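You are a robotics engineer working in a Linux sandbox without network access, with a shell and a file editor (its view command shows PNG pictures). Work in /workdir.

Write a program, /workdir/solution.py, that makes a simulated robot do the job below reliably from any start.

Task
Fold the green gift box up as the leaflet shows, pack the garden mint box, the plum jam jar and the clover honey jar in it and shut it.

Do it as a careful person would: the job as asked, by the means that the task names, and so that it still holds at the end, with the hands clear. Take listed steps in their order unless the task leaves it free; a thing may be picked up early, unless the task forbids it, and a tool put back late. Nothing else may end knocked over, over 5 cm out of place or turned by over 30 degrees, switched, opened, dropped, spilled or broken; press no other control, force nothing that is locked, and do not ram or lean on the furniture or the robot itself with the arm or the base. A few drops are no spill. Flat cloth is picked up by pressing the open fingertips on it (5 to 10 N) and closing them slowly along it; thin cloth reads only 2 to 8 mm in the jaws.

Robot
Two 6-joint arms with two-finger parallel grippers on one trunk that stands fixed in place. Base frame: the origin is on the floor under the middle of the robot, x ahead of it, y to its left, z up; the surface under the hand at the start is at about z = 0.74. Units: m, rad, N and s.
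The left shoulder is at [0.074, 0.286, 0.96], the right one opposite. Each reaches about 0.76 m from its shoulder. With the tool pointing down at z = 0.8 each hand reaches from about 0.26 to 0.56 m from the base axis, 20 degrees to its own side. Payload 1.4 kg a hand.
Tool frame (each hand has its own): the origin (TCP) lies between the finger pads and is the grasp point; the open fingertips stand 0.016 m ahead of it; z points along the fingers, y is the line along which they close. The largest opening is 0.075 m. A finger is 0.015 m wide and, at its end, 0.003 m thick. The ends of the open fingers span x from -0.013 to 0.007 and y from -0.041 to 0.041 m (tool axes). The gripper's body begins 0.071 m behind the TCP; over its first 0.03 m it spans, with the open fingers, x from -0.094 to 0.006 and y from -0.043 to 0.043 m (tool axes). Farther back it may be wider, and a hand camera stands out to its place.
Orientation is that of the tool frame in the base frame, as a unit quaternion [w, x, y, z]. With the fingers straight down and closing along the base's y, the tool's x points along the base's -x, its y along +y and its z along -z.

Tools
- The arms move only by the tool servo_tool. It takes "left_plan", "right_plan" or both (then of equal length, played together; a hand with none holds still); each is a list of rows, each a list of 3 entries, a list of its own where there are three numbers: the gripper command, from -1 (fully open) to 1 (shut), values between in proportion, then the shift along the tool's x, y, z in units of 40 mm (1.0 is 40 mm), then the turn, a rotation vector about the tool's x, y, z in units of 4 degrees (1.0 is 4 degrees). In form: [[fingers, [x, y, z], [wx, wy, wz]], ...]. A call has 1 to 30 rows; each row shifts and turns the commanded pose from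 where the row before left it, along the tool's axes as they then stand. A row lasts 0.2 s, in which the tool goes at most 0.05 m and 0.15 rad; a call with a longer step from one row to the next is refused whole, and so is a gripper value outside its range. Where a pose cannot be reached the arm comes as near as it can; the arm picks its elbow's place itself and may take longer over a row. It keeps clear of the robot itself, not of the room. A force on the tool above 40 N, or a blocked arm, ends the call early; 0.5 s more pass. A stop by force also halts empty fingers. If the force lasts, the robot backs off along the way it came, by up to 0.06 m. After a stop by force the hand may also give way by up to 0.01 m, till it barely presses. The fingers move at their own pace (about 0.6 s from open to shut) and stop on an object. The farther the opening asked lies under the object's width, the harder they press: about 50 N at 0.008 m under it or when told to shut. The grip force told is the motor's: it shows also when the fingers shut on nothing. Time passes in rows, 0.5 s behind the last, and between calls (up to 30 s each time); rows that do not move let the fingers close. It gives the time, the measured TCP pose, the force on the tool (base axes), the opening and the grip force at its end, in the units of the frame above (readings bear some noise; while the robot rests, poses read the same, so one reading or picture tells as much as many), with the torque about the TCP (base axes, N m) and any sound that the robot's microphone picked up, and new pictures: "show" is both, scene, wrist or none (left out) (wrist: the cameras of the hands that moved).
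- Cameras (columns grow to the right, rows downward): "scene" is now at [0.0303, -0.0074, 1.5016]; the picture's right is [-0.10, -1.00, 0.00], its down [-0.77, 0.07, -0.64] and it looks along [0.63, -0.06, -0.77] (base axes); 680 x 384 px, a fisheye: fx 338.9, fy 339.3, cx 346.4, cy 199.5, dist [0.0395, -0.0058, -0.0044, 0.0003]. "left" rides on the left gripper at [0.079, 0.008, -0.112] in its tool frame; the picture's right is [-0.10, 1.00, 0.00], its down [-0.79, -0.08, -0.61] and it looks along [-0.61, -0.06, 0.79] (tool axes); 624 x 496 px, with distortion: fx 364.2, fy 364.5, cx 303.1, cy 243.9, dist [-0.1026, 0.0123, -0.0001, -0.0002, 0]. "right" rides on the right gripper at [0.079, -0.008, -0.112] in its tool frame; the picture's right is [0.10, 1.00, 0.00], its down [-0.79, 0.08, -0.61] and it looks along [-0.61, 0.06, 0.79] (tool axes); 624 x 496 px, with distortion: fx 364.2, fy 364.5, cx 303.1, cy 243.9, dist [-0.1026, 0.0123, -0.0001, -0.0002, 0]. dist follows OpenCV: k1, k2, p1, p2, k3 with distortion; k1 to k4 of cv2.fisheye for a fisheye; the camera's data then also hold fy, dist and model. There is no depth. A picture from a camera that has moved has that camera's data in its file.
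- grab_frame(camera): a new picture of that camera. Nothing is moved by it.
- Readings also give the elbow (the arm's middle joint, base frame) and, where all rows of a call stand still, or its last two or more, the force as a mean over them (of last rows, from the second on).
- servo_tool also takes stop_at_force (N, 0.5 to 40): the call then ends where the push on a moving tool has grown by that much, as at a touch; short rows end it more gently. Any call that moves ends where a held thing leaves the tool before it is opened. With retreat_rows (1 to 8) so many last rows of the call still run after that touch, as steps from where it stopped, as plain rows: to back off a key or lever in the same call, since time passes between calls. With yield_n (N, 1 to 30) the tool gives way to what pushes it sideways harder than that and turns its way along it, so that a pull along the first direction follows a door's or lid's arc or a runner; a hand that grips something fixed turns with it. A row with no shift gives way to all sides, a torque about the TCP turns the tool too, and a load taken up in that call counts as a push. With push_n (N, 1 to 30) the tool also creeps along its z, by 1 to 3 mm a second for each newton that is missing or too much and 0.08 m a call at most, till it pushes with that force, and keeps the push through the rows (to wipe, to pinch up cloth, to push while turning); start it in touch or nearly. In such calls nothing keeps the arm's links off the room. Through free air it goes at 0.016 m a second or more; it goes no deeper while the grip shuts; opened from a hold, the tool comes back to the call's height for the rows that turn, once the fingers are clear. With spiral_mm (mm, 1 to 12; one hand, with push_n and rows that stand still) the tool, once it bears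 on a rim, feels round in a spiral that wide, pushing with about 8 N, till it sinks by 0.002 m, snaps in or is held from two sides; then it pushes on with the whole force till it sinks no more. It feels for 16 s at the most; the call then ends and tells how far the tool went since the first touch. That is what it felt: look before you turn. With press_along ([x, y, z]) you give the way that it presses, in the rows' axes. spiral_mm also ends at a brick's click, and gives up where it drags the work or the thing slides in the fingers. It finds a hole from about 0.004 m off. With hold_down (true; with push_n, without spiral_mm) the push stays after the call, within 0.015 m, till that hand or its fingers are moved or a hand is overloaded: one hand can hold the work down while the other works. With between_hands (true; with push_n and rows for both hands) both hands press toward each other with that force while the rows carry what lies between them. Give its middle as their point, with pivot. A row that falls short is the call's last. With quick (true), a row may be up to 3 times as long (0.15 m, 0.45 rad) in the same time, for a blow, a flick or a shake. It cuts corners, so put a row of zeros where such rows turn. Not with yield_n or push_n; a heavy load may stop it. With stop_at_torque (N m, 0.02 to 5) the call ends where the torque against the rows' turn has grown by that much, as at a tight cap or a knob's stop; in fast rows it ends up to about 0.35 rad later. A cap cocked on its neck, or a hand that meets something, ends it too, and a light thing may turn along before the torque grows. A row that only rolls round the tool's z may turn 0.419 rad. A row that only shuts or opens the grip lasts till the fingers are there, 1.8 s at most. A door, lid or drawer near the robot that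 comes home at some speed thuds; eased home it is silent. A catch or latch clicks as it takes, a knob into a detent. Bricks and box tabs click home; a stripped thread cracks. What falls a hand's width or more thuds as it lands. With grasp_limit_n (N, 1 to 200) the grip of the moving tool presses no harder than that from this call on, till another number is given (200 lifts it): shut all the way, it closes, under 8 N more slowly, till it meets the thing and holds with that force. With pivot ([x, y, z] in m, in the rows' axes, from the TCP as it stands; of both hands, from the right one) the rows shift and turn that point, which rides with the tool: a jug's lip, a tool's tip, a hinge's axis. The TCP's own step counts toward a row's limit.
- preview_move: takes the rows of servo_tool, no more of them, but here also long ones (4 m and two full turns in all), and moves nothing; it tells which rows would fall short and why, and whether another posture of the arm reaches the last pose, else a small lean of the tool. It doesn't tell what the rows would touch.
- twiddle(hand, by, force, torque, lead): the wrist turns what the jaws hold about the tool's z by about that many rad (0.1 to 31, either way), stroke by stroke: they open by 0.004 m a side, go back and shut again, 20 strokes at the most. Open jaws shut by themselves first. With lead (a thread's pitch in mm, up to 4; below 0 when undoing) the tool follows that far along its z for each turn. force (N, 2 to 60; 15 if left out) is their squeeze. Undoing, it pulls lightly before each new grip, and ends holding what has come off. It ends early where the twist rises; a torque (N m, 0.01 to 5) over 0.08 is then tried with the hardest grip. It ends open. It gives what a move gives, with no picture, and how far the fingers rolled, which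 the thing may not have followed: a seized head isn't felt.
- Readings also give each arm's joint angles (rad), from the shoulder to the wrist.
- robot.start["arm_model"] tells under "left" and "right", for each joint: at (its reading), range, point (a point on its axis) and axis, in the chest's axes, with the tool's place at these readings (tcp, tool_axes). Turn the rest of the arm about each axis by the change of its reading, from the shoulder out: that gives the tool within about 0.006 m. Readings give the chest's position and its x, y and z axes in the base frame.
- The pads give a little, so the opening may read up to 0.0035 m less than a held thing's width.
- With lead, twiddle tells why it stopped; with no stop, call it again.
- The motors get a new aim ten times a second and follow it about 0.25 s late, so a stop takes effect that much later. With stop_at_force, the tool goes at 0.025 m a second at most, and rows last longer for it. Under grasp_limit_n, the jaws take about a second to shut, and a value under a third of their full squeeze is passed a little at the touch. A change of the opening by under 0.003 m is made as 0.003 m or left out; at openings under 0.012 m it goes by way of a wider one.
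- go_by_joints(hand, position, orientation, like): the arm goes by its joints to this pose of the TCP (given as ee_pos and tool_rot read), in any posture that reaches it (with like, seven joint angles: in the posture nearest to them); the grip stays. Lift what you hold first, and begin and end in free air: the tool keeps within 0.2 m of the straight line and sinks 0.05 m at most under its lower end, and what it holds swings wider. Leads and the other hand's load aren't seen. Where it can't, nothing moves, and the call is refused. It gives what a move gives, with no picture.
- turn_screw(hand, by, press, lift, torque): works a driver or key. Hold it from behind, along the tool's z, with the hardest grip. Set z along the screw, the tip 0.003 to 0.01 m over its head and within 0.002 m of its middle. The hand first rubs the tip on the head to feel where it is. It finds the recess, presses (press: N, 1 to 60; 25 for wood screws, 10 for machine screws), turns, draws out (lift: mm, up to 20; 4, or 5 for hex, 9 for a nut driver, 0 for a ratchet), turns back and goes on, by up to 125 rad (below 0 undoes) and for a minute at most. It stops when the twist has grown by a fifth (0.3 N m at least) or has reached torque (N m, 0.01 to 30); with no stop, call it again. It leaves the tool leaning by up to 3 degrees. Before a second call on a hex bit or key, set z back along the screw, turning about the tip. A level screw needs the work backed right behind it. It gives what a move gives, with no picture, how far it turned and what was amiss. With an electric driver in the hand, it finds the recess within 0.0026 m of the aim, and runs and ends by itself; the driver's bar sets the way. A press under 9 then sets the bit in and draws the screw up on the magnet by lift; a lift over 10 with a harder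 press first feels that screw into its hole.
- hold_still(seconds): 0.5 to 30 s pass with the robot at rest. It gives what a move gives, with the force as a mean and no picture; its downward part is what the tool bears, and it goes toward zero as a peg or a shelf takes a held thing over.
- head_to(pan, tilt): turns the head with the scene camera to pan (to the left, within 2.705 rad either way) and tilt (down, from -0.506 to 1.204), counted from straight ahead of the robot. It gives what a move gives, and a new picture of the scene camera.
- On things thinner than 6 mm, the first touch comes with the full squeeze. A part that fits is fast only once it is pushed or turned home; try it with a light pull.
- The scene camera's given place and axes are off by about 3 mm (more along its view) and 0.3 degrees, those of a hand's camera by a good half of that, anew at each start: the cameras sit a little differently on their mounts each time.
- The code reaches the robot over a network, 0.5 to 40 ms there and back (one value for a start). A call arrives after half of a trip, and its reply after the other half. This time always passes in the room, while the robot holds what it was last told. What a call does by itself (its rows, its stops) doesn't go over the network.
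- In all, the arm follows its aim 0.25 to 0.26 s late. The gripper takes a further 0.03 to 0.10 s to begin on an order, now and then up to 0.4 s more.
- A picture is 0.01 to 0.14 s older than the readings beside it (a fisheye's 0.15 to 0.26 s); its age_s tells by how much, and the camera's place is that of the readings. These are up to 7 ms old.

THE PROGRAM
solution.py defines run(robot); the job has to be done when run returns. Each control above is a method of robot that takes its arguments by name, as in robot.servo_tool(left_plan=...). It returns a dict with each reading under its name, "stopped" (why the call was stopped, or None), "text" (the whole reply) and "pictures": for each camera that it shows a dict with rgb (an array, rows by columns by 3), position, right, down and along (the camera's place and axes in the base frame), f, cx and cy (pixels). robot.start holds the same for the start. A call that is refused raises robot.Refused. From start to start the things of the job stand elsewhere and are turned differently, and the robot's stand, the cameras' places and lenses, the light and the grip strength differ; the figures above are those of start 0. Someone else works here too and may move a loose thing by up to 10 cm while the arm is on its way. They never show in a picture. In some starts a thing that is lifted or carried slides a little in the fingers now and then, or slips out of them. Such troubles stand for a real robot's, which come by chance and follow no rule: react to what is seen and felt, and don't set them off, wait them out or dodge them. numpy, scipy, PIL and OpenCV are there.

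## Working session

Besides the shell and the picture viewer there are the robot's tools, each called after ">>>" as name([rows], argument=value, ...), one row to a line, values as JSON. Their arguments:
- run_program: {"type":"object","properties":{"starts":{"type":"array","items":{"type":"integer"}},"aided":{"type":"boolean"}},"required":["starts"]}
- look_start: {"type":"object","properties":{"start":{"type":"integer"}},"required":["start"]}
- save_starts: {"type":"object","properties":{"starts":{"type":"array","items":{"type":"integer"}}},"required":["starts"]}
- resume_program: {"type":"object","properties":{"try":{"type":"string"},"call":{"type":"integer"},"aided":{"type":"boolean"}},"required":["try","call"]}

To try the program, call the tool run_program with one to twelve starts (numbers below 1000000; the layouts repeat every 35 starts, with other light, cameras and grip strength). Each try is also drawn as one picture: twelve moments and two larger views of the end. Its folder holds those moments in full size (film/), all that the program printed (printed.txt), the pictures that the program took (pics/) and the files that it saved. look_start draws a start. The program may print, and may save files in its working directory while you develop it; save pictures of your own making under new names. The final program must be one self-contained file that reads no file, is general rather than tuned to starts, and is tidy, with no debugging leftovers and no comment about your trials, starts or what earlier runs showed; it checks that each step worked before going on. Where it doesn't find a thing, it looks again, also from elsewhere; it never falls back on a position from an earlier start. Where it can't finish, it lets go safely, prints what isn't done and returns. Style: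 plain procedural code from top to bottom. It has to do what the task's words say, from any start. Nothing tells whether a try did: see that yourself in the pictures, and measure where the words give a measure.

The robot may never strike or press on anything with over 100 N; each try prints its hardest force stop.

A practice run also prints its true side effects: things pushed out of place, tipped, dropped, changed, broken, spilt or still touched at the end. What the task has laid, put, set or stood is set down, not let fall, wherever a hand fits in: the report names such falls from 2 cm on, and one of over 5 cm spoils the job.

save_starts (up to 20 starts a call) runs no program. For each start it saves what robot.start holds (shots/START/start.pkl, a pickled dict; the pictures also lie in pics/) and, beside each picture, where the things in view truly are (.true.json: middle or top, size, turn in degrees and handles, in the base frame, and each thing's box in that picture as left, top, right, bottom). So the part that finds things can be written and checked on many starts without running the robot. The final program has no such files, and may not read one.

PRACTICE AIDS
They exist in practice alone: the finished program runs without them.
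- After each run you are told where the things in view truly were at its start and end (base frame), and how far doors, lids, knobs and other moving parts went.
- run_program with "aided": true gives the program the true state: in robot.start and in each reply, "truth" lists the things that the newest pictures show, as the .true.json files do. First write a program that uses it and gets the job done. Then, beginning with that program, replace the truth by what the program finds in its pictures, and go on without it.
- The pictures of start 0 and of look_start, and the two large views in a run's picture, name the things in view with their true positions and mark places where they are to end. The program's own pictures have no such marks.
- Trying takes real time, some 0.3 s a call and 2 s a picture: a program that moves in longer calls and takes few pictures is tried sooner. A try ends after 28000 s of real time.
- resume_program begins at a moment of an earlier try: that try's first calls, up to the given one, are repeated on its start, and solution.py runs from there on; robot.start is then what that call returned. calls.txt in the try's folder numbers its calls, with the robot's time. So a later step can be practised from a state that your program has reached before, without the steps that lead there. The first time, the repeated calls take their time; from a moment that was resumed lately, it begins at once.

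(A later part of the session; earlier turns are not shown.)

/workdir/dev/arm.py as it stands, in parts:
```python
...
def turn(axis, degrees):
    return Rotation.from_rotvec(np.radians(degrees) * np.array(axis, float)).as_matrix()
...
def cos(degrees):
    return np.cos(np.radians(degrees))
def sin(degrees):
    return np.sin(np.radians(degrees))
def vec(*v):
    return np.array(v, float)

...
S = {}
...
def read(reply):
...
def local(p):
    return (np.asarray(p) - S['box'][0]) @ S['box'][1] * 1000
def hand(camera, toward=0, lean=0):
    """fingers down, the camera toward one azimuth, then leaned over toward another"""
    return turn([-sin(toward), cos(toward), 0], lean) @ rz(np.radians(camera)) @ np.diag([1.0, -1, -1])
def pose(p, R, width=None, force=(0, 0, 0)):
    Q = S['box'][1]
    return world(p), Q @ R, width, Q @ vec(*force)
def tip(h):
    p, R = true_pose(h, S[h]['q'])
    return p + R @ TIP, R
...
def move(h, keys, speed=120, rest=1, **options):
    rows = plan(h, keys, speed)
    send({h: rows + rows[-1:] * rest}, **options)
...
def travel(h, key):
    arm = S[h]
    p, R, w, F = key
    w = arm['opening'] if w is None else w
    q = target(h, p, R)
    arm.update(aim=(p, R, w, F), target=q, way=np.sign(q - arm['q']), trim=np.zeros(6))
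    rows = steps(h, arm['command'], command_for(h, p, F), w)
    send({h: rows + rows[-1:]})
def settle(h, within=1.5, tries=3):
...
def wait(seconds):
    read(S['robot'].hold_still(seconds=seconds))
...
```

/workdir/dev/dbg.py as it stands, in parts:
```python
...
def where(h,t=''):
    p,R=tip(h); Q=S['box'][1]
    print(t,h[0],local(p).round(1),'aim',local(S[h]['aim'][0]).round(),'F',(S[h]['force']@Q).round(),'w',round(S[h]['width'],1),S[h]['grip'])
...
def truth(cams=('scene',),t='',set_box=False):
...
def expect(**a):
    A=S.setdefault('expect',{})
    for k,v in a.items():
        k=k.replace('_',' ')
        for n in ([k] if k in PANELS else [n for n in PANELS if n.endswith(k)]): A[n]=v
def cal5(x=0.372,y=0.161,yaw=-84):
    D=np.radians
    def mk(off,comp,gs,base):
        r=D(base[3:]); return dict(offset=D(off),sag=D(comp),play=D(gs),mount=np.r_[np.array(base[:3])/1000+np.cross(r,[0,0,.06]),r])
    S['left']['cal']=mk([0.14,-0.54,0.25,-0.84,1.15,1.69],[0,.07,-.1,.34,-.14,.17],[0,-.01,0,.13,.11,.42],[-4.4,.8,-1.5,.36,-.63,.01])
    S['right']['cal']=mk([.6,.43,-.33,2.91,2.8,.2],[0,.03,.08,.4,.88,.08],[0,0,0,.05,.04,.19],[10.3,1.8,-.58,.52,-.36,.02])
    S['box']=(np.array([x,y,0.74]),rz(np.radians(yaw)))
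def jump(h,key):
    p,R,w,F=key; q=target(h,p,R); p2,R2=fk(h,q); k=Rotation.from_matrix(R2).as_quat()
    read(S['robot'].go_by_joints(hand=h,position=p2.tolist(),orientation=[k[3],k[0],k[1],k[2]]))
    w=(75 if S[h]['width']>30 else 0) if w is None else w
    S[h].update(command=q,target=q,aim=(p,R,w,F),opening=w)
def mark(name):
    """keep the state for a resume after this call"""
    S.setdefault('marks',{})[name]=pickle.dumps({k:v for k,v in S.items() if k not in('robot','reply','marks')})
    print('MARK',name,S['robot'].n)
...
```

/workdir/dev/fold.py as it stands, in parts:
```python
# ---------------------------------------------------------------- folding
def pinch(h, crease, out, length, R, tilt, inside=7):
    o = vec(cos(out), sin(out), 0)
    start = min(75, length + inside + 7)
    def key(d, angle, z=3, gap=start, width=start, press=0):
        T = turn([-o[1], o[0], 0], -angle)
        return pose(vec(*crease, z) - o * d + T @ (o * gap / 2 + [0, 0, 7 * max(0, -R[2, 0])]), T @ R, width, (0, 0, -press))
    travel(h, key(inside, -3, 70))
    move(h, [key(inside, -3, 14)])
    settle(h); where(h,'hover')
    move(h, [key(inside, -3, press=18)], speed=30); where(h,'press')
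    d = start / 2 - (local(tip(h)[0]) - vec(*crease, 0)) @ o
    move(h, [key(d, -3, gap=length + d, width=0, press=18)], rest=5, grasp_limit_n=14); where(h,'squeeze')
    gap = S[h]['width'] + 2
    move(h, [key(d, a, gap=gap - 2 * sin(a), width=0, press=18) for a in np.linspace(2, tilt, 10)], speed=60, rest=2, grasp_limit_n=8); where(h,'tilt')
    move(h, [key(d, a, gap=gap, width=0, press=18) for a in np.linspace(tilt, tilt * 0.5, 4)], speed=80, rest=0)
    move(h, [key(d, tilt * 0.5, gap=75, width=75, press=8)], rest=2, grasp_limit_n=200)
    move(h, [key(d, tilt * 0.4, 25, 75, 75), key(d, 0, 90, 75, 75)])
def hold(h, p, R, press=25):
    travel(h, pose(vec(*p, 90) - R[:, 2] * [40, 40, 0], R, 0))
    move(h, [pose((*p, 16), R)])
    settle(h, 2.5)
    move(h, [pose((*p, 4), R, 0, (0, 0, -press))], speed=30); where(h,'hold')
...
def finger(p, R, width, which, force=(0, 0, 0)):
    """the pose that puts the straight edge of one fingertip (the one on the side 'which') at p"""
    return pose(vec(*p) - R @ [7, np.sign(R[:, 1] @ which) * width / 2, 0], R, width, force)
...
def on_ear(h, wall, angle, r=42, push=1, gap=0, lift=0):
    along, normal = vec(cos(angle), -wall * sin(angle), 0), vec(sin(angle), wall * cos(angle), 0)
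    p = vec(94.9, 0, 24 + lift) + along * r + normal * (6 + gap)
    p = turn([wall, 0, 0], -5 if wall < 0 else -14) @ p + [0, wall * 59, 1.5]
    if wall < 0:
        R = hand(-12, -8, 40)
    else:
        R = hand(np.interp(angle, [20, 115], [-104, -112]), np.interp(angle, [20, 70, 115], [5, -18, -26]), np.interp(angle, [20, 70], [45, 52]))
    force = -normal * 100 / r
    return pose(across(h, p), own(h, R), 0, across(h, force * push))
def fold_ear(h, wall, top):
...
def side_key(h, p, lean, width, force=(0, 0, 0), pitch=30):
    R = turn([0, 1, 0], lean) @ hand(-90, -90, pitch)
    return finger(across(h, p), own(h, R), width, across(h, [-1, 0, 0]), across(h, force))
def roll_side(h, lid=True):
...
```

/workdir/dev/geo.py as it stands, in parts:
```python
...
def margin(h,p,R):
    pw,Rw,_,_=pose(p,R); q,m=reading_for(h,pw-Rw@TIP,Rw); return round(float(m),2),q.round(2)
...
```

```bash
cd /workdir/dev && cat >> fold.py <<'E'
def grip_side(h, y=0):
    travel(h, side_key(h, (75, y, 110), 0, 40, pitch=30))
    move(h, [side_key(h, (76, y, 32), 0, 38, pitch=30)]); settle(h)
    move(h, [side_key(h, (95, y, 32), 0, 0, pitch=30)], rest=5, grasp_limit_n=30)
    move(h, [side_key(h, (95, y, 32), 0, 0, (0, 0, -12), pitch=30)]); where(h, 'side')
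def latch(h):
    S[h]['contact'] = vec(.007, 0, -.083)
    move(h, [side_key(h, (86, 24, 26), 0, 18, pitch=50)], speed=30, grasp_limit_n=25); where(h, 'in'); truth()
    for _ in range(3):
        move(h, [side_key(h, (95, 24, 19), 0, 0, (0, 0, -30), pitch=50)], speed=30, rest=5); where(h, 'squeeze'); truth()
        move(h, [side_key(h, (86, 24, 19), 0, 18, (0, 0, -30), pitch=50)], speed=30, rest=4); where(h, 'open')
        heard = 'click' in S['reply']['text']; truth()
        if heard:
            break
    move(h, [side_key(h, (86, 24, 28), 0, 18, pitch=50)], speed=30, rest=2)
    S[h]['contact'] = np.zeros(3)
E
cat > e28.py <<'E'
def main(robot):
    expect(front=87,back=87,left_outer=90,left_top=90,left_inner=90,left_back_ear=90,front_ear=88,right_top=0,right_inner=22,left_wing=17,right_wing=-6)
    travel('right',pose((230,-20,170),hand(0,0,40),0))
    robot.head_to(pan=0.1,tilt=1.0); truth(set_box=True)
    grip_side('left'); truth(set_box=True)
    mark('a')
    fold_ear('right',1,142); truth(set_box=True); expect(right_back_ear=80)
    mark('e')
    roll_side('right',False)
    mark('q')
    latch('right')
    move('right',[side_key('right',(80,0,90),0,30,pitch=40)],grasp_limit_n=200); truth(set_box=True)
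    mark('r')
E
./mk e28.py 054 c
```

```text
sim time 46
grip_side:403<main l.plate/left wing 4
grip_side:404<main l.plate/left wing 4
grip_side:405<main l.plate/left wing 4
fold_ear:374<main r.plate/right wing 0, r.wrist/right wing 8
fold_ear:377<main r.plate/right wing 0
resume 054_start5 321
```

```bash
cd /workdir/dev && sed -i 's/np.interp(angle, \[20, 70, 115\], \[5, -18, -26\])/np.interp(angle, [20, 70, 115, 142], [5, -20, -40, -55])/; s/def grip_side(h, y=0)/def grip_side(h, y=-12)/; s/turn(\[wall, 0, 0\], -5 if wall < 0 else -14)/turn([wall, 0, 0], -5 if wall < 0 else -3)/' fold.py && ./mk e28.py 054 c
```

```text
sim time 47
fold_ear:377<main r.plate/right wing 8
resume 054_start5 321
```

>>> resume_program(try="054_start5", call=321, aided=true)

```text
start 5: the program ran to its end; ended at 455 s after 42 calls; force stops 1, the hardest at 102 N; side effects: gift box right inner is still touched; gift box left side is still touched; gift box left inner is still touched; picture: runs/055_start5/film.png
truly, at the start (base frame, m): green gift box middle [0.359, 0.138, 0.741], turned -82.0 degrees; garden mint box middle [0.359, -0.195, 0.758], turned 62.0 degrees; green gift box inside top [0.363, 0.138, 0.743], turned -82.0 degrees; plum jam jar middle [0.505, -0.274, 0.764], turned 62.0 degrees; clover honey jar middle [0.432, -0.234, 0.764], turned 62.0 degrees; green gift box front wall middle [0.27, 0.125, 0.741], turned to 0.0 degrees (shut 90.0, open 0.0); green gift box right front ear middle [0.288, 0.005, 0.741], turned to -0.0 degrees (shut 90.0, open 0.0); green gift box right outer wall middle [0.378, 0.009, 0.741], turned to -0.0 degrees (shut 90.0, open 0.0); green gift box right wall top middle [0.383, -0.026, 0.741],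 turned to 0.0 degrees (shut 90.0, open 0.0); green gift box back wall middle [0.449, 0.151, 0.741], turned to -0.0 degrees (shut 90.0, open 0.0); preserves tray middle [0.43, -0.233, 0.745], turned 62.0 degrees; green gift box right back ear middle [0.465, 0.03, 0.741], turned to 0.0 degrees (shut 90.0, open 0.0); green gift box right inner wall middle [0.388, -0.06, 0.741], turned to 0.0 degrees (shut 90.0, open 0.0); green gift box left front ear middle [0.253, 0.245, 0.741], turned to -0.0 degrees (shut 90.0, open 0.0); green gift box left outer wall middle [0.34, 0.266, 0.741], turned to -0.0 degrees (shut 90.0, open 0.0); green gift box left back ear middle [0.43, 0.27, 0.741], turned to 0.0 degrees (shut 90.0, open 0.0)
truly, at the end (base frame, m): green gift box middle [0.419, 0.181, 0.741], turned -85.0 degrees; green gift box inside top [0.423, 0.181, 0.743], turned -85.0 degrees; plum jam jar middle [0.505, -0.274, 0.764], turned 62.0 degrees; green gift box right inner wall middle [0.433, 0.025, 0.77], turned to 112.7 degrees (shut 90.0, open 0.0); green gift box left outer wall middle [0.41, 0.279, 0.773], turned to 90.4 degrees (shut 90.0, open 0.0); green gift box left inner wall middle [0.41, 0.272, 0.773], turned to 88.0 degrees (shut 90.0, open 0.0); green gift box left wall top middle [0.41, 0.275, 0.804], turned to 92.5 degrees (shut 90.0, open 0.0); green gift box left front ear middle [0.377, 0.272, 0.772], turned to 90.0 degrees (shut 90.0, open 0.0); green gift box right wall top middle [0.433, 0.017, 0.741], turned to 0.1 degrees (shut 90.0, open 0.0); green gift box right outer wall middle [0.43, 0.051, 0.741], turned to -0.0 degrees (shut 90.0, open 0.0); green gift box right back ear middle [0.481, 0.066, 0.772], turned to 18.7 degrees (shut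 90.0, open 0.0); green gift box right front ear middle [0.394, 0.079, 0.772], turned to 79.4 degrees (shut 90.0, open 0.0); green gift box left lid wing middle [0.465, 0.295, 0.863], turned to 17.7 degrees (shut 90.0, open 0.0); green gift box front wall middle [0.359, 0.176, 0.773], turned to 88.4 degrees (shut 90.0, open 0.0); green gift box back wall middle [0.479, 0.186, 0.773], turned to 88.0 degrees (shut 90.0, open 0.0); green gift box right lid wing middle [0.494, 0.077, 0.862], turned to -5.9 degrees (shut 90.0, open 0.0)
truly, parts that move: green gift box front wall turns from 90 (shut) to 0 (open) degrees: 0 at the start, 0 to 88.4 on the way, 88.4 at the end; green gift box right front ear turns from 90 (shut) to 0 (open) degrees: -0 at the start, -0 to 84.5 on the way, 79.4 at the end; green gift box right outer wall turns from 90 (shut) to 0 (open) degrees: -0 at the start, -0.5 to 3 on the way, -0 at the end; green gift box right wall top turns from 90 (shut) to 0 (open) degrees: 0 at the start, -0.6 to 14.4 on the way, 0.1 at the end; green gift box back wall turns from 90 (shut) to 0 (open) degrees: -0 at the start, -0 to 88 on the way, 88 at the end; green gift box right back ear turns from 90 (shut) to 0 (open) degrees: 0 at the start, -0.7 to 18.7 on the way, 18.7 at the end; green gift box right inner wall turns from 90 (shut) to 0 (open) degrees: 0 at the start, 0 to 113.1 on the way, 112.7 at the end; green gift box left front ear turns from 90 (shut) to 0 (open) degrees: -0 at the start, -0 to 90 on the way, 90 at the end
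Traceback (most recent call last):
  File "solution.py", line 480, in run
    try: main(robot)
         ~~~~^^^^^^^
  File "solution.py", line 494, in main
    latch('right')
    ~~~~~^^^^^^^^^
  File "solution.py", line 411, in latch
    move(h, [side_key(h, (86, 24, 19), 0, 18, (0, 0, -30), pitch=50)], speed=30, rest=4); where(h, 'open')
    ~~~~^^^^^^^^^^^^^^^^^^^^^^^^^^^^^^^^^^^^^^^^^^^^^^^^^^^^^^^^^^^^^^^^^^^^^^^^^^^^^^^^
  File "solution.py", line 192, in move
    send({h: rows + rows[-1:] * rest}, **options)
    ~~~~^^^^^^^^^^^^^^^^^^^^^^^^^^^^^^^^^^^^^^^^^
  File "solution.py", line 139, in send
    raise RuntimeError(str(reply['stopped']) + ' '.join(l for l in reply['text'].split('\n') if 'reach' in l))
RuntimeError: stopped in row 2 (right hand): the force on the tool passed its limit at 102 N (the readings are from after the stop); the commanded pose is now the measured one
```

```bash
cd /workdir/dev && W=170 ./pr 055 | head -40; CROP=230,70,260 python3 sh.py 055 scene,right 4 0.5
```

```text
== /workdir/runs/055_start5
 T #3 ([0.411, 0.168, 0.741], -88.0, 0) lbe=89.5 lfe=89.5 liw=87.3 llw=17.7 low=89.5 lwt=92.1 rfe=83.9 riw=21.4 rlw=-5.9
side l [-95.5 -5.5 35.] aim [-95. -6. 35.] F [-1. 1. 9.] w 8.8 35.6
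 T #9 ([0.412, 0.167, 0.742], -88.0, 0) B=87.5 F=87.7 lbe=89.5 lfe=89.5 liw=88.3 llw=17.7 low=89.8 lwt=92.1 riw=21.4 rlw=-5.9
MARK a 9
 r [64. 33.4 30.2] aim [65. 30. 27.] F [-1. 3. 2.] w 0.0 41.0
 T #17 ([0.412, 0.167, 0.741], -88.0, 0) B=87.8 F=87.8 lbe=89.5 lfe=89.5 liw=88.3 llw=17.7 low=89.7 lwt=92.1 rbe=16.8 rfe=84.3 rlw=-5.9
 T #20 ([0.412, 0.167, 0.741], -88.0, 0) lfe=89.5 liw=88.3 llw=17.7 low=89.6 lwt=92.2 rbe=13 rfe=75.6 riw=21.4 rlw=-5.9
MARK e 20
down r [240.7 25.9 7.5] aim [241. 26. 9.] F [-2. 3. -2.] w 0.0 41.8
ride r [174.9 21.9 64.2] aim [180. 26. 66.] F [2. 1. -2.] w 0.0 41.7
 T #28 ([0.413, 0.168, 0.743], -88.0, 1) F=88.4 lbe=90 lfe=90 liw=87.9 llw=17.7 low=90.4 lwt=92.5 rbe=13 rfe=75.6 riw=65.9 rlw=-5.9 row=3 rwt=14.3
roll r [151.8 14.3 72.2] aim [154. 25. 81.] F [1. -0. 2.] w 71.6 0.4
 T #31 ([0.413, 0.168, 0.742], -88.0, 0) F=88.4 lbe=89.5 lfe=89.5 liw=88.1 llw=17.7 low=89.6 lwt=92.3 rbe=13 rfe=75.6 riw=64.7 rlw=-5.9 row=2.7 rwt=6.9
roll r [113.1 26.9 53.7] aim [81. 25. 70.] F [8. -3. 6.] w 61.0 2.1
 T #34 ([0.417, 0.177, 0.741], -86.0, 0) B=88 F=88.4 lbe=90 lfe=90 liw=88.1 llw=17.7 low=90.4 lwt=92.3 rbe=16.1 rfe=75.6 riw=102.8 rlw=-5.9 rwt=9.8
roll r [119.9 28.1 38.6] aim [81. 24. 37.] F [8. -4. 9.] w 35.2 3.5
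 T #37 ([0.418, 0.179, 0.741], -85.0, 0) B=88 F=88.4 lfe=90 liw=88 llw=17.7 low=90.4 lwt=92.4 rbe=17.3 rfe=75.6 riw=105.3 rlw=-5.9 rwt=7.4
MARK q 37
in r [128.7 32.4 40.7] aim [95. 28. 31.] F [3. -1. 5.] w 18.4 3.1
 T #39 ([0.418, 0.18, 0.741], -85.0, 0) B=88 F=88.4 lfe=90 liw=88 llw=17.7 low=90.4 lwt=92.4 rbe=17.7 rfe=75.6 riw=106.2 rlw=-5.9 rwt=6.7
squeeze r [138.3 30.2 23.3] aim [95. 28. 24.] F [3. -6. 32.] w 6.6 27.9
 T #41 ([0.419, 0.181, 0.741], -85.0, 0) B=88 F=88.4 lfe=90 liw=88 llw=17.7 low=90.4 lwt=92.4 rbe=18.4 rfe=75.6 riw=113.1 rlw=-5.9
Traceback (most recent call last):
 File "solution.py", line 480, in run
 try: main(robot)
 ~~~~^^^^^^^
 File "solution.py", line 494, in main
 latch('right')
 ~~~~~^^^^^^^^^
 File "solution.py", line 411, in latch
 move(h, [side_key(h, (86, 24, 19), 0, 18, (0, 0, -30), pitch=50)], speed=30, rest=4); where(h, 'open')
 ~~~~^^^^^^^^^^^^^^^^^^^^^^^^^^^^^^^^^^^^^^^^^^^^^^^^^^^^^^^^^^^^^^^^^^^^^^^^^^^^^^^^
 File "solution.py", line 192, in move
 send({h: rows + rows[-1:] * rest}, **options)
 ~~~~^^^^^^^^^^^^^^^^^^^^^^^^^^^^^^^^^^^^^^^^^
 File "solution.py", line 139, in send
 raise RuntimeError(str(reply['stopped']) + ' '.join(l for l in reply['text'].split('\n') if 'reach' in l))
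RuntimeError: stopped in row 2 (right hand): the force on the tool passed its limit at 102 N (the readings are from after the stop); the commanded pose is now the measure
```

View /workdir/dev/t.jpg

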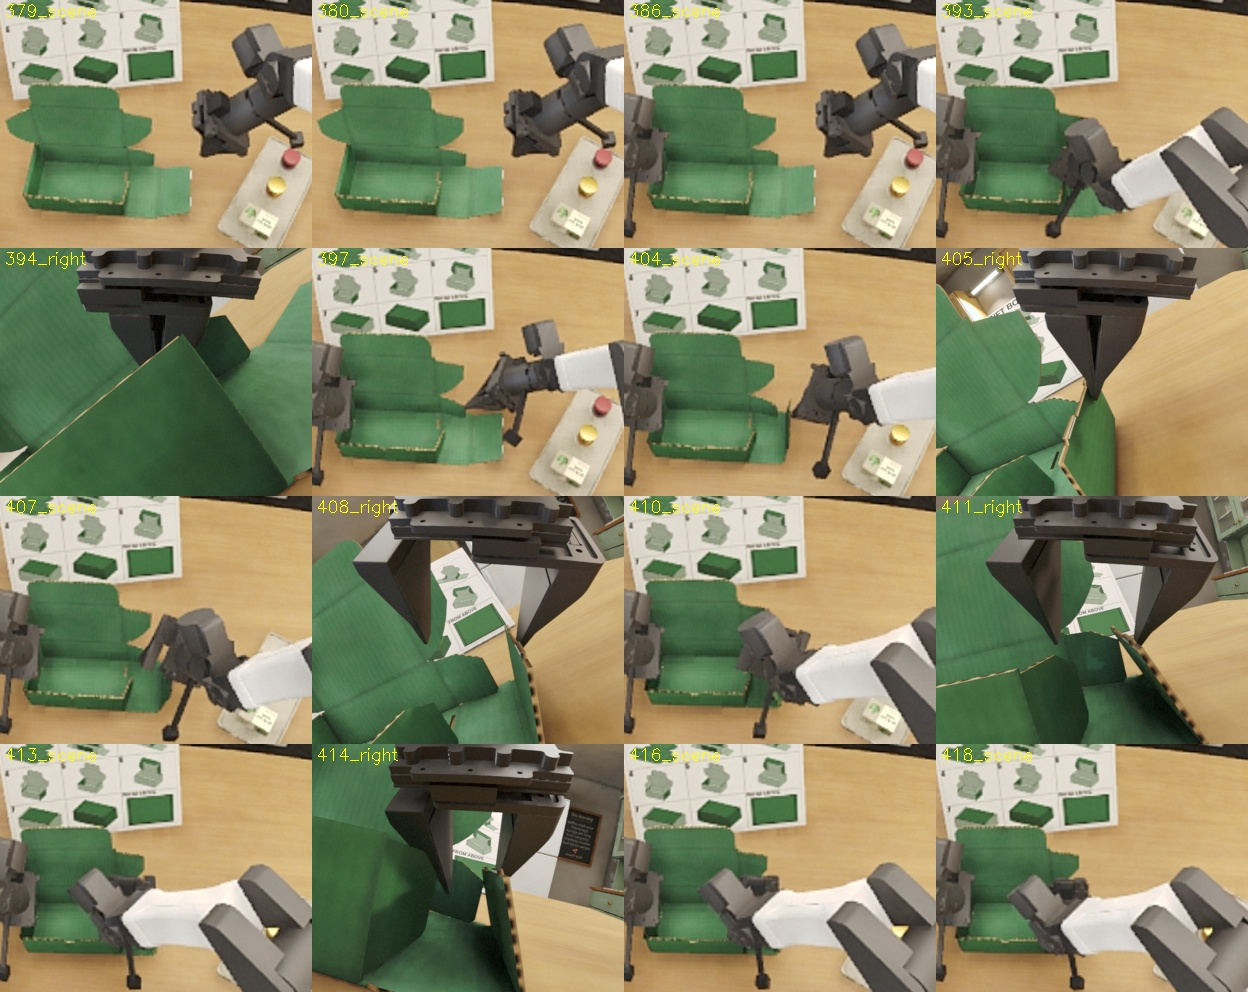

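```bash
cd /workdir/dev
cat >> fold.py <<'E'
def on_flat_ear(side, angle, r, width, press=0, shift=(0, 0, 0)):
    R = turn([0, side, 0], 90 - angle) @ hand(-90, -90, 32)
    return pose(vec(side * (94.9 + r * cos(angle)), 88, 1.5 + r * sin(angle)) + shift, R, width, (0, 0, -press))
def flip_ear(side, top):
    h = 'left'
    def under(x, z, width=36):
        R = turn([0, side, 0], 56) @ hand(-90, -90, 32)
        return finger((side * x, 82, z), R, width, [0, 0, -1])
    travel(h, under(175, 70))
    move(h, [under(168, 8)]); settle(h); where(h, 'down')
    move(h, [under(126, 7.5)], speed=60); where(h, 'under')
    move(h, [under(126, 7.5, 8)], speed=60)
    move(h, [on_flat_ear(side, 34, 26, 0)], rest=4, grasp_limit_n=30); where(h, 'grip'); truth(('scene', h))
    move(h, [on_flat_ear(side, a, 26, 0, 7) for a in np.linspace(40, top, 9)], speed=90); settle(h, 2.5, 2); where(h, 'over'); truth(('scene', h))
    wait(5)
    move(h, [on_flat_ear(side, a, 26, 0, 5) for a in (120, 92)], speed=120)
    move(h, [on_flat_ear(side, 90, 28, 30)], rest=2, grasp_limit_n=200); truth()
    move(h, [on_flat_ear(side, 90, 100, 30)])
E
cat > e29.py <<'E'
def main(robot):
    cal5()
    jump('right',pose((280,-60,160),hand(-60,-30,20),0)); jump('left',pose((-40,-70,120),hand(-90),75)); wait(.5)
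    pinch('left',(-94.9,86),180,54.5,hand(-90,-90,10),50,5); truth(t='rel',set_box=True)
    flip_ear(-1,146); truth(set_box=True); expect(left_back_ear=86)
    mark('a')
    pinch('left',(94.9,86),0,54.5,hand(-90,-90,20),50,5); truth(t='rel',set_box=True)
    flip_ear(1,146); truth(set_box=True); expect(right_back_ear=86)
    mark('b')
E
./mk e29.py
```

```text
sim time 75
travel:203<flip_ear hands 4
travel:204<flip_ear hands 3
flip_ear:426<main hands 1
flip_ear:427<main hands 10
flip_ear:428<main hands 20
flip_ear:430<main hands 15
UNREACHABLE left [168.  88.  87.] [-0.87  1.52  0.24  1.94 -0.99 -0.99]
UNREACHABLE left [166.  88.  66.] [-0.87  1.55  0.24  1.9  -1.   -0.98]
UNREACHABLE left [163.  88.  46.] [-0.87  1.58  0.24  1.86 -1.   -0.98]
UNREACHABLE left [161.  88.  25.] [-0.87  1.62  0.24  1.83 -1.   -0.98]
UNREACHABLE left [151.  88.  25.] [-0.86  1.62  0.24  1.81 -1.   -0.96]
UNREACHABLE left [140.  88.  25.] [-0.85  1.62  0.24  1.8  -1.01 -0.95]
UNREACHABLE left [130.  88.  25.] [-0.84  1.62  0.24  1.78 -1.01 -0.93]
UNREACHABLE left [119.  88.  24.] [-0.83  1.62  0.24  1.77 -1.02 -0.91]
UNREACHABLE left [123.  88.  19.] [-0.83  1.63  0.24  1.76 -1.02 -0.92]
UNREACHABLE left [127.  88.  13.] [-0.84  1.64  0.24  1.76 -1.01 -0.92]
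UNREACHABLE left [116.  88.  16.] [-0.82  1.63  0.24  1.75 -1.02 -0.91]
UNREACHABLE left [116.  88.  17.] [-0.82  1.62  0.24  1.7  -0.99 -0.87]
UNREACHABLE left [115.  88.  18.] [-0.81  1.6   0.24  1.65 -0.97 -0.84]
UNREACHABLE left [113.  88.  20.] [-0.8   1.57  0.24  1.58 -0.92 -0.8 ]
```

```bash
cd /workdir/dev && cat > g8.py <<'E'
from geo import *
for box in ((.372,.161,-84),(.38,.24,-84),(.41,.2,-90),(.38,.2,-100)):
  cal5(*box); print(box)
  for h,side in (('left',1),('right',1),('left',-1)):
    for pitch in (30,44):
        print(' ',h,side,pitch,[margin(h,vec(side*(94.9+26*sin(r)+(35 if r>0 else 0)),88,10),turn([0,side,0],r)@hand(-90,-90,pitch))[0] for r in (56,45,35,20,0,-20,-35,-45,-56)])
E
python3 g8.py
```

```text
(0.372, 0.161, -84)
  left 1 30 [-2.06, -1.06, -0.19, 0.69, 1.21, 1.04, 0.89, 0.83, 0.64]
  left 1 44 [-0.72, 0.18, 0.59, 0.76, 1.04, 0.83, 0.71, 0.49, 0.24]
  right 1 30 [0.74, 0.98, 1.17, 1.26, 1.04, -0.16, -1.44, -2.37, -3.44]
  right 1 44 [0.37, 0.6, 0.81, 1.09, 1.06, 0.81, -0.13, -0.92, -1.86]
  left -1 30 [0.54, 0.73, 0.86, 0.82, 0.86, 1.0, 0.77, 0.62, 0.46]
  left -1 44 [0.61, 0.63, 0.59, 0.56, 0.61, 0.73, 0.72, 0.57, 0.41]
(0.38, 0.24, -84)
  left 1 30 [-0.5, 0.28, 0.62, 0.94, 1.15, 0.96, 0.87, 0.84, 0.79]
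  left 1 44 [0.37, 0.49, 0.62, 0.81, 0.89, 0.72, 0.65, 0.52, 0.3]
  right 1 30 [0.82, 1.09, 1.13, 1.08, -0.18, -1.98, -3.51, -4.59, -5.8]
  right 1 44 [0.52, 0.76, 0.98, 1.14, 0.77, -0.77, -2.1, -3.05, -4.16]
  left -1 30 [0.5, 0.67, 0.84, 0.99, 0.9, 0.93, 0.84, 0.66, 0.48]
  left -1 44 [0.5, 0.66, 0.8, 0.71, 0.63, 0.66, 0.73, 0.69, 0.51]
(0.41, 0.2, -90)
  left 1 30 [-1.14, -0.28, 0.43, 0.88, 1.29, 1.15, 1.06, 0.97, 0.8]
  left 1 44 [0.37, 0.5, 0.63, 0.83, 1.07, 0.9, 0.81, 0.64, 0.44]
  right 1 30 [0.74, 1.01, 1.19, 1.15, 0.28, -1.51, -3.03, -4.1, -5.3]
  right 1 44 [0.44, 0.69, 0.91, 1.2, 0.96, -0.38, -1.71, -2.67, -3.78]
  left -1 30 [0.5, 0.68, 0.86, 1.13, 1.08, 1.12, 0.85, 0.67, 0.49]
  left -1 44 [0.53, 0.7, 0.86, 0.87, 0.8, 0.84, 0.87, 0.7, 0.53]
(0.38, 0.2, -100)
  left 1 30 [0.23, 0.6, 0.75, 0.98, 1.13, 1.0, 0.95, 0.88, 0.69]
  left 1 44 [0.38, 0.52, 0.66, 0.87, 0.86, 0.75, 0.71, 0.63, 0.45]
  right 1 30 [0.45, 0.77, 1.0, 1.1, 0.82, -1.14, -2.82, -3.95, -5.15]
  right 1 44 [0.23, 0.54, 0.82, 1.07, 0.89, -0.35, -1.91, -2.98, -4.13]
  left -1 30 [0.49, 0.65, 0.81, 1.06, 1.01, 0.99, 0.91, 0.72, 0.53]
  left -1 44 [0.45, 0.61, 0.77, 0.9, 0.74, 0.72, 0.74, 0.77, 0.63]
```

```bash
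cd /workdir/dev && python3 - <<'E'
s=open('fold.py').read()
i=s.index('def on_flat_ear')
s=s[:i]+'''def on_flat_ear(side, angle, r, width, press=0):
    R = turn([0, side, 0], 90 - angle) @ hand(-90, -90, 41)
    return pose(vec(side * (94.9 + r * cos(angle)), 97, 1.5 + r * sin(angle)), R, width, (0, 0, -press))
def flip_ear(side, top):
    h = 'left'
    def under(x, z, width=50):
        return finger((side * x, 92, z), turn([0, side, 0], 42) @ hand(-90, -90, 41), width, [0, 0, -1])
    travel(h, under(165, 70))
    move(h, [under(162, 8)]); settle(h); where(h, 'down')
    move(h, [under(134, 7)], speed=60); where(h, 'under')
    move(h, [under(127, 9, 26), on_flat_ear(side, 48, 26, 8)], speed=40, grasp_limit_n=30); truth(('scene', h))
    move(h, [on_flat_ear(side, 48, 26, 0)], rest=4); where(h, 'grip'); truth(('scene', h))
    move(h, [on_flat_ear(side, a, 26, 0, 7) for a in np.linspace(52, top, 8)], speed=90); settle(h, 2.5, 2); where(h, 'over'); truth(('scene', h))
    wait(5)
    move(h, [on_flat_ear(side, a, 26, 0, 5) for a in (120, 92)], speed=120)
    move(h, [on_flat_ear(side, 90, 28, 30)], rest=2, grasp_limit_n=200); truth()
    move(h, [on_flat_ear(side, 90, 100, 30)])
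'''
open('fold.py','w').write(s)
E
sed -i "s/pose((280,-60,160),hand(-60,-30,20),0)/pose((400,-60,200),hand(-60,-30,20),0)/" e29.py; ./mk e29.py
```

```text
sim time 71
flip_ear:429<main l.plate/base 10
UNREACHABLE left [149.  97.  90.] [-0.84  1.43  0.24  1.53 -0.98 -0.71]
UNREACHABLE left [148.  97.  69.] [-0.84  1.47  0.24  1.49 -0.98 -0.71]
```

```bash
cd /workdir/dev && sed -i 's/turn(\[0, side, 0\], 42) @ hand(-90, -90, 41)/turn([0, side, 0], 38) @ hand(-90, -90, 41)/; s/on_flat_ear(side, 48, 26/on_flat_ear(side, 52, 26/g; s/np.linspace(52, top, 8)/np.linspace(56, top, 8)/' fold.py; ./mk e29.py
```

```text
sim time 71
flip_ear:429<main l.plate/base 10
```

>>> resume_program(try="011_start5", call=10, aided=true)

```text
start 5: the program ran to its end; ended at 109 s after 69 calls; force stops 0; side effects: none; picture: runs/056_start5/film.png
truly, at the start (base frame, m): green gift box middle [0.359, 0.138, 0.741], turned -82.0 degrees; garden mint box middle [0.359, -0.195, 0.758], turned 62.0 degrees; green gift box inside top [0.363, 0.138, 0.743], turned -82.0 degrees; plum jam jar middle [0.505, -0.274, 0.764], turned 62.0 degrees; clover honey jar middle [0.432, -0.234, 0.764], turned 62.0 degrees; green gift box front wall middle [0.27, 0.125, 0.741], turned to 0.0 degrees (shut 90.0, open 0.0); green gift box right front ear middle [0.288, 0.005, 0.741], turned to -0.0 degrees (shut 90.0, open 0.0); green gift box right outer wall middle [0.378, 0.009, 0.741], turned to -0.0 degrees (shut 90.0, open 0.0); green gift box right wall top middle [0.383, -0.026, 0.741], turned to 0.0 degrees (shut 90.0, open 0.0); green gift box back wall middle [0.449, 0.151, 0.741], turned to -0.0 degrees (shut 90.0, open 0.0); preserves tray middle [0.43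, -0.233, 0.745], turned 62.0 degrees; green gift box right back ear middle [0.465, 0.03, 0.741], turned to 0.0 degrees (shut 90.0, open 0.0); green gift box right inner wall middle [0.388, -0.06, 0.741], turned to 0.0 degrees (shut 90.0, open 0.0); green gift box left front ear middle [0.253, 0.245, 0.741], turned to -0.0 degrees (shut 90.0, open 0.0); green gift box left outer wall middle [0.34, 0.266, 0.741], turned to -0.0 degrees (shut 90.0, open 0.0); green gift box left back ear middle [0.43, 0.27, 0.741], turned to 0.0 degrees (shut 90.0, open 0.0)
truly, at the end (base frame, m): green gift box middle [0.374, 0.264, 0.742], turned -77.0 degrees; garden mint box middle [0.359, -0.195, 0.758], turned 62.0 degrees; green gift box inside top [0.378, 0.265, 0.743], turned -77.0 degrees; plum jam jar middle [0.505, -0.274, 0.764], turned 62.0 degrees; clover honey jar middle [0.432, -0.234, 0.764], turned 62.0 degrees; green gift box right back ear middle [0.488, 0.166, 0.745], turned to 7.6 degrees (shut 90.0, open 0.0); green gift box right inner wall middle [0.419, 0.07, 0.742], turned to 0.0 degrees (shut 90.0, open 0.0); green gift box right wall top middle [0.411, 0.103, 0.742], turned to 0.0 degrees (shut 90.0, open 0.0); green gift box right outer wall middle [0.403, 0.137, 0.742], turned to 0.0 degrees (shut 90.0, open 0.0); green gift box right lid wing middle [0.574, 0.197, 0.742], turned to 0.1 degrees (shut 90.0, open 0.0); green gift box right front ear middle [0.314, 0.126, 0.742], turned to 0.1 degrees (shut 90.0, open 0.0); green gift box back wall middle [0.462, 0.284, 0.742], turned to -0.0 degrees (shut 90.0, open 0.0); preserves tray middle [0.43, -0.233, 0.745], turned 62.0 degrees; green gift box lid middle [0.549, 0.304, 0.741], turned to 0.0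 degrees (shut 90.0, open 0.0); green gift box front wall middle [0.286, 0.244, 0.742], turned to 0.0 degrees (shut 90.0, open 0.0); green gift box tuck flap middle [0.632, 0.324, 0.741], turned to 0.0 degrees (shut 90.0, open 0.0)
truly, parts that move: green gift box front wall turns from 90 (shut) to 0 (open) degrees: 0 at the start, 0 to 0 on the way, 0 at the end; green gift box right front ear turns from 90 (shut) to 0 (open) degrees: -0 at the start, -0 to 0.1 on the way, 0.1 at the end; green gift box right outer wall turns from 90 (shut) to 0 (open) degrees: -0 at the start, -0 to -0 on the way, 0 at the end; green gift box right wall top turns from 90 (shut) to 0 (open) degrees: 0 at the start, 0 to 0 on the way, 0 at the end; green gift box back wall turns from 90 (shut) to 0 (open) degrees: -0 at the start, -0.2 to -0 on the way, -0 at the end; green gift box right back ear turns from 90 (shut) to 0 (open) degrees: 0 at the start, 0 to 24.2 on the way, 7.6 at the end; green gift box right inner wall turns from 90 (shut) to 0 (open) degrees: 0 at the start, 0 to 0 on the way, 0 at the end; green gift box left front ear turns from 90 (shut) to 0 (open) degrees: -0 at the start, -0 to -0 on the way, 0 at the end
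```

```bash
cd /workdir/dev && W=150 ./pr 056 | head -60; CROP=160,60,300 python3 sh.py 056 scene,left 5 0.4
```

```text
== /workdir/runs/056_start5
hover l [-122.5 87.3 13.2] aim [-123. 86. 13.] F [-0. 1. 1.] w 67.0 0.1
press l [-125.7 81.9 1.6] aim [-123. 86. 2.] F [2. -0. 21.] w 66.8 0.1
squeeze l [-124.9 83.1 2.7] aim [-121. 86. 3.] F [-2. -0. 16.] w 57.2 11.9
tilt l [-112.5 82.3 23.4] aim [-110. 86. 26.] F [-3. 1. 17.] w 50.4 10.7
 T rel #12 ([0.373, 0.16, 0.742], -83.0, 0) lbe=17.7
down l [-144.1 95. 26.] aim [-145. 97. 27.] F [-1. 1. -2.] w 50.0 0.0
under l [-117.1 96.5 25.8] aim [-117. 97. 26.] F [-0. 1. -2.] w 50.0 0.0
 T #21 ([0.375, 0.144, 0.742], -85.0, 0) lbe=31.8
grip l [-105.3 104.3 34.1] aim [-111. 97. 22.] F [-0. -3. 6.] w 2.4 31.7
 T #24 ([0.379, 0.143, 0.742], -85.0, 0) lbe=47.1
over l [-69.8 100.4 23.2] aim [-73. 97. 16.] F [3. 3. 12.] w 2.6 32.8
 T #29 ([0.383, 0.168, 0.742], -79.0, 0) lbe=149.6
 T #33 ([0.391, 0.178, 0.742], -79.0, 0) lbe=99.4
 T #35 ([0.392, 0.176, 0.742], -80.0, 0) lbe=88.6
MARK a 35
hover l [124.2 86. 14.8] aim [123. 86. 15.] F [1. 2. -1.] w 66.2 0.0
press l [121.5 81.1 1.3] aim [123. 86. 4.] F [-3. -0. 22.] w 65.8 0.0
squeeze l [120.5 82.9 2.5] aim [119. 86. 4.] F [2. 2. 16.] w 59.2 11.6
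tilt l [92.8 82.8 1.3] aim [106. 86. 27.] F [-1. -0. 14.] w 0.0 41.5
 T rel #45 ([0.391, 0.177, 0.742], -79.0, 0) lbe=88.3 rbe=9.8
UNREACHABLE left [148. 97. 89.] [-0.75 1.42 0.24 1.47 -0.94 -0.71]
UNREACHABLE left [147. 97. 68.] [-0.75 1.46 0.24 1.43 -0.94 -0.7]
down l [146. 98.1 27.2] aim [145. 97. 27.] F [-1. -1. 1.] w 50.0 0.1
under l [114.9 98. 25.8] aim [117. 97. 26.] F [5. 2. -1.] w 50.0 0.0
 T #54 ([0.385, 0.204, 0.742], -77.0, 0) lbe=88.2 rbe=15.4
grip l [109.8 96.6 27.4] aim [111. 97. 22.] F [3. 1. 1.] w 3.0 33.3
 T #57 ([0.384, 0.206, 0.742], -77.0, 0) lbe=88.1 rbe=24.2
LEFT THE TOOL stopped in row 5 (left hand): 
over l [63.3 101.3 5.8] aim [73. 97. 16.] F [0. -1. -1.] w 0.0 41.3
 T #63 ([0.374, 0.263, 0.742], -77.0, 0) rbe=5.1
 T #67 ([0.374, 0.264, 0.742], -77.0, 0) rbe=7.6
 T #69 ([0.374, 0.264, 0.742], -77.0, 0) rbe=7.6
MARK b 69
```

View /workdir/dev/t.jpg

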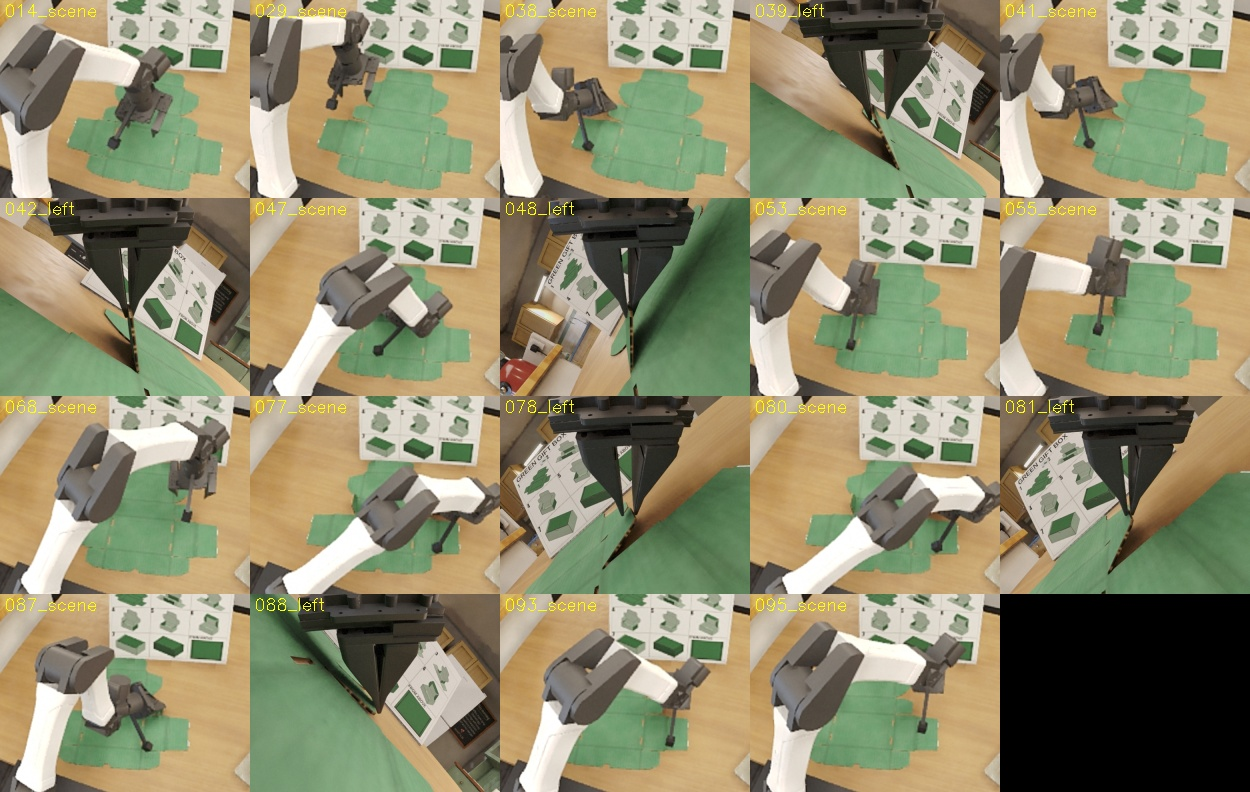

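```bash
cd /workdir/dev && python3 - <<'E'
s=open('fold.py').read()
i=s.index('def pinch'); j=s.index('def hold')
s=s[:i]+'''def pinch(h, crease, out, length, R, tilt, inside=7, strokes=1):
    o = vec(cos(out), sin(out), 0)
    start = min(75, length + inside + 7)
    def key(d, angle, z=3, gap=start, width=start, press=0):
        T = turn([-o[1], o[0], 0], -angle)
        return pose(vec(*crease, z) - o * d + T @ (o * gap / 2 + [0, 0, 7 * max(0, -R[2, 0])]), T @ R, width, (0, 0, -press))
    travel(h, key(inside, -3, 70))
    raised = 0
    for stroke in range(strokes):
        move(h, [key(inside, -3, 14)])
        settle(h); where(h,'hover')
        move(h, [key(inside, -3, press=18)], speed=30); where(h,'press')
        d = start / 2 - (local(tip(h)[0]) - vec(*crease, 0)) @ o
        move(h, [key(d, -3, gap=length * cos(raised) + d, width=0, press=18)], rest=5, grasp_limit_n=14); where(h,'squeeze')
        gap = S[h]['width'] + 2
        move(h, [key(d, a, gap=gap - 2 * sin(a), width=0, press=18) for a in np.linspace(2, tilt, 10)], speed=60, rest=2, grasp_limit_n=9); where(h,'tilt'); truth()
        move(h, [key(d, a, gap=gap, width=0, press=18) for a in np.linspace(tilt, tilt * 0.6, 4)], speed=80, rest=0)
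        move(h, [key(d, tilt * 0.6, gap=start, width=start, press=8)], rest=2, grasp_limit_n=200)
        move(h, [key(d, tilt * 0.4, 15), key(d, 0, 20)]); truth(t='rest')
        raised = 0.66 * (raised + tilt) - 12
    move(h, [key(d, 0, 90)])
'''+s[j:]
i=s.index('def flip_ear')
s=s[:i]+'''def flip_ear(side, top):
    h = 'left'
    travel(h, on_flat_ear(side, 60, 100, 40))
    move(h, [on_flat_ear(side, 52, 65, 40)]); settle(h); where(h, 'down')
    move(h, [on_flat_ear(side, 52, 28, 30)], speed=60); where(h, 'under'); truth(('scene', h))
    move(h, [on_flat_ear(side, 52, 28, 0)], rest=5, grasp_limit_n=30); where(h, 'grip'); truth(('scene', h))
    move(h, [on_flat_ear(side, a, 28, 0, 7) for a in np.linspace(56, top, 8)], speed=90); where(h, 'over'); truth(('scene', h))
    wait(5)
    move(h, [on_flat_ear(side, a, 28, 0, 5) for a in (120, 92)], speed=120)
    move(h, [on_flat_ear(side, 90, 30, 30)], rest=2, grasp_limit_n=200); truth()
    move(h, [on_flat_ear(side, 90, 100, 30)])
'''
open('fold.py','w').write(s)
E
sed -i "s/,50,5); truth(t='rel'/,58,5,2); truth(t='rel'/; s/hand(-90,-90,20),58/hand(-90,-90,10),58/" e29.py; ./mk e29.py
```

```text
sim time 100
```

>>> resume_program(try="011_start5", call=10, aided=true)

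```text
start 5: the program ran to its end; ended at 132 s after 86 calls; force stops 0; side effects: none; picture: runs/057_start5/film.png
truly, at the start (base frame, m): green gift box middle [0.359, 0.138, 0.741], turned -82.0 degrees; garden mint box middle [0.359, -0.195, 0.758], turned 62.0 degrees; green gift box inside top [0.363, 0.138, 0.743], turned -82.0 degrees; plum jam jar middle [0.505, -0.274, 0.764], turned 62.0 degrees; clover honey jar middle [0.432, -0.234, 0.764], turned 62.0 degrees; green gift box front wall middle [0.27, 0.125, 0.741], turned to 0.0 degrees (shut 90.0, open 0.0); green gift box right front ear middle [0.288, 0.005, 0.741], turned to -0.0 degrees (shut 90.0, open 0.0); green gift box right outer wall middle [0.378, 0.009, 0.741], turned to -0.0 degrees (shut 90.0, open 0.0); green gift box right wall top middle [0.383, -0.026, 0.741], turned to 0.0 degrees (shut 90.0, open 0.0); green gift box back wall middle [0.449, 0.151, 0.741], turned to -0.0 degrees (shut 90.0, open 0.0); preserves tray middle [0.43, -0.233, 0.745], turned 62.0 degrees; green gift box right back ear middle [0.465, 0.03, 0.741], turned to 0.0 degrees (shut 90.0, open 0.0); green gift box right inner wall middle [0.388, -0.06, 0.741], turned to 0.0 degrees (shut 90.0, open 0.0); green gift box left front ear middle [0.253, 0.245, 0.741], turned to -0.0 degrees (shut 90.0, open 0.0); green gift box left outer wall middle [0.34, 0.266, 0.741], turned to -0.0 degrees (shut 90.0, open 0.0); green gift box left back ear middle [0.43, 0.27, 0.741], turned to 0.0 degrees (shut 90.0, open 0.0)
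truly, at the end (base frame, m): green gift box middle [0.376, 0.158, 0.742], turned -81.0 degrees; garden mint box middle [0.359, -0.195, 0.758], turned 62.0 degrees; green gift box inside top [0.38, 0.159, 0.743], turned -81.0 degrees; plum jam jar middle [0.505, -0.274, 0.764], turned 62.0 degrees; clover honey jar middle [0.432, -0.234, 0.764], turned 62.0 degrees; green gift box right back ear middle [0.479, 0.076, 0.768], turned to 85.9 degrees (shut 90.0, open 0.0); green gift box back wall middle [0.466, 0.172, 0.742], turned to -0.0 degrees (shut 90.0, open 0.0); green gift box right outer wall middle [0.396, 0.03, 0.742], turned to 0.1 degrees (shut 90.0, open 0.0); green gift box right lid wing middle [0.571, 0.076, 0.742], turned to 0.2 degrees (shut 90.0, open 0.0); green gift box right wall top middle [0.401, -0.005, 0.742], turned to -0.0 degrees (shut 90.0, open 0.0); green gift box lid middle [0.554, 0.185, 0.742], turned to 0.2 degrees (shut 90.0, open 0.0); green gift box right inner wall middle [0.406, -0.039, 0.742], turned to -0.0 degrees (shut 90.0, open 0.0); green gift box left back ear middle [0.45, 0.267, 0.768], turned to 85.0 degrees (shut 90.0, open 0.0); green gift box right front ear middle [0.306, 0.025, 0.742], turned to 0.1 degrees (shut 90.0, open 0.0); green gift box front wall middle [0.287, 0.145, 0.742], turned to 0.0 degrees (shut 90.0, open 0.0); preserves tray middle [0.43, -0.233, 0.745], turned 62.0 degrees
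truly, parts that move: green gift box front wall turns from 90 (shut) to 0 (open) degrees: 0 at the start, 0 to 0 on the way, 0 at the end; green gift box right front ear turns from 90 (shut) to 0 (open) degrees: -0 at the start, -0 to 0.1 on the way, 0.1 at the end; green gift box right outer wall turns from 90 (shut) to 0 (open) degrees: -0 at the start, -0 to 0.1 on the way, 0.1 at the end; green gift box right wall top turns from 90 (shut) to 0 (open) degrees: 0 at the start, 0 to 0 on the way, -0 at the end; green gift box back wall turns from 90 (shut) to 0 (open) degrees: -0 at the start, -0.2 to -0 on the way, -0 at the end; green gift box right back ear turns from 90 (shut) to 0 (open) degrees: 0 at the start, 0 to 147.1 on the way, 85.9 at the end; green gift box right inner wall turns from 90 (shut) to 0 (open) degrees: 0 at the start, 0 to 0 on the way, -0 at the end; green gift box left front ear turns from 90 (shut) to 0 (open) degrees: -0 at the start, -0 to -0 on the way, 0 at the end
```

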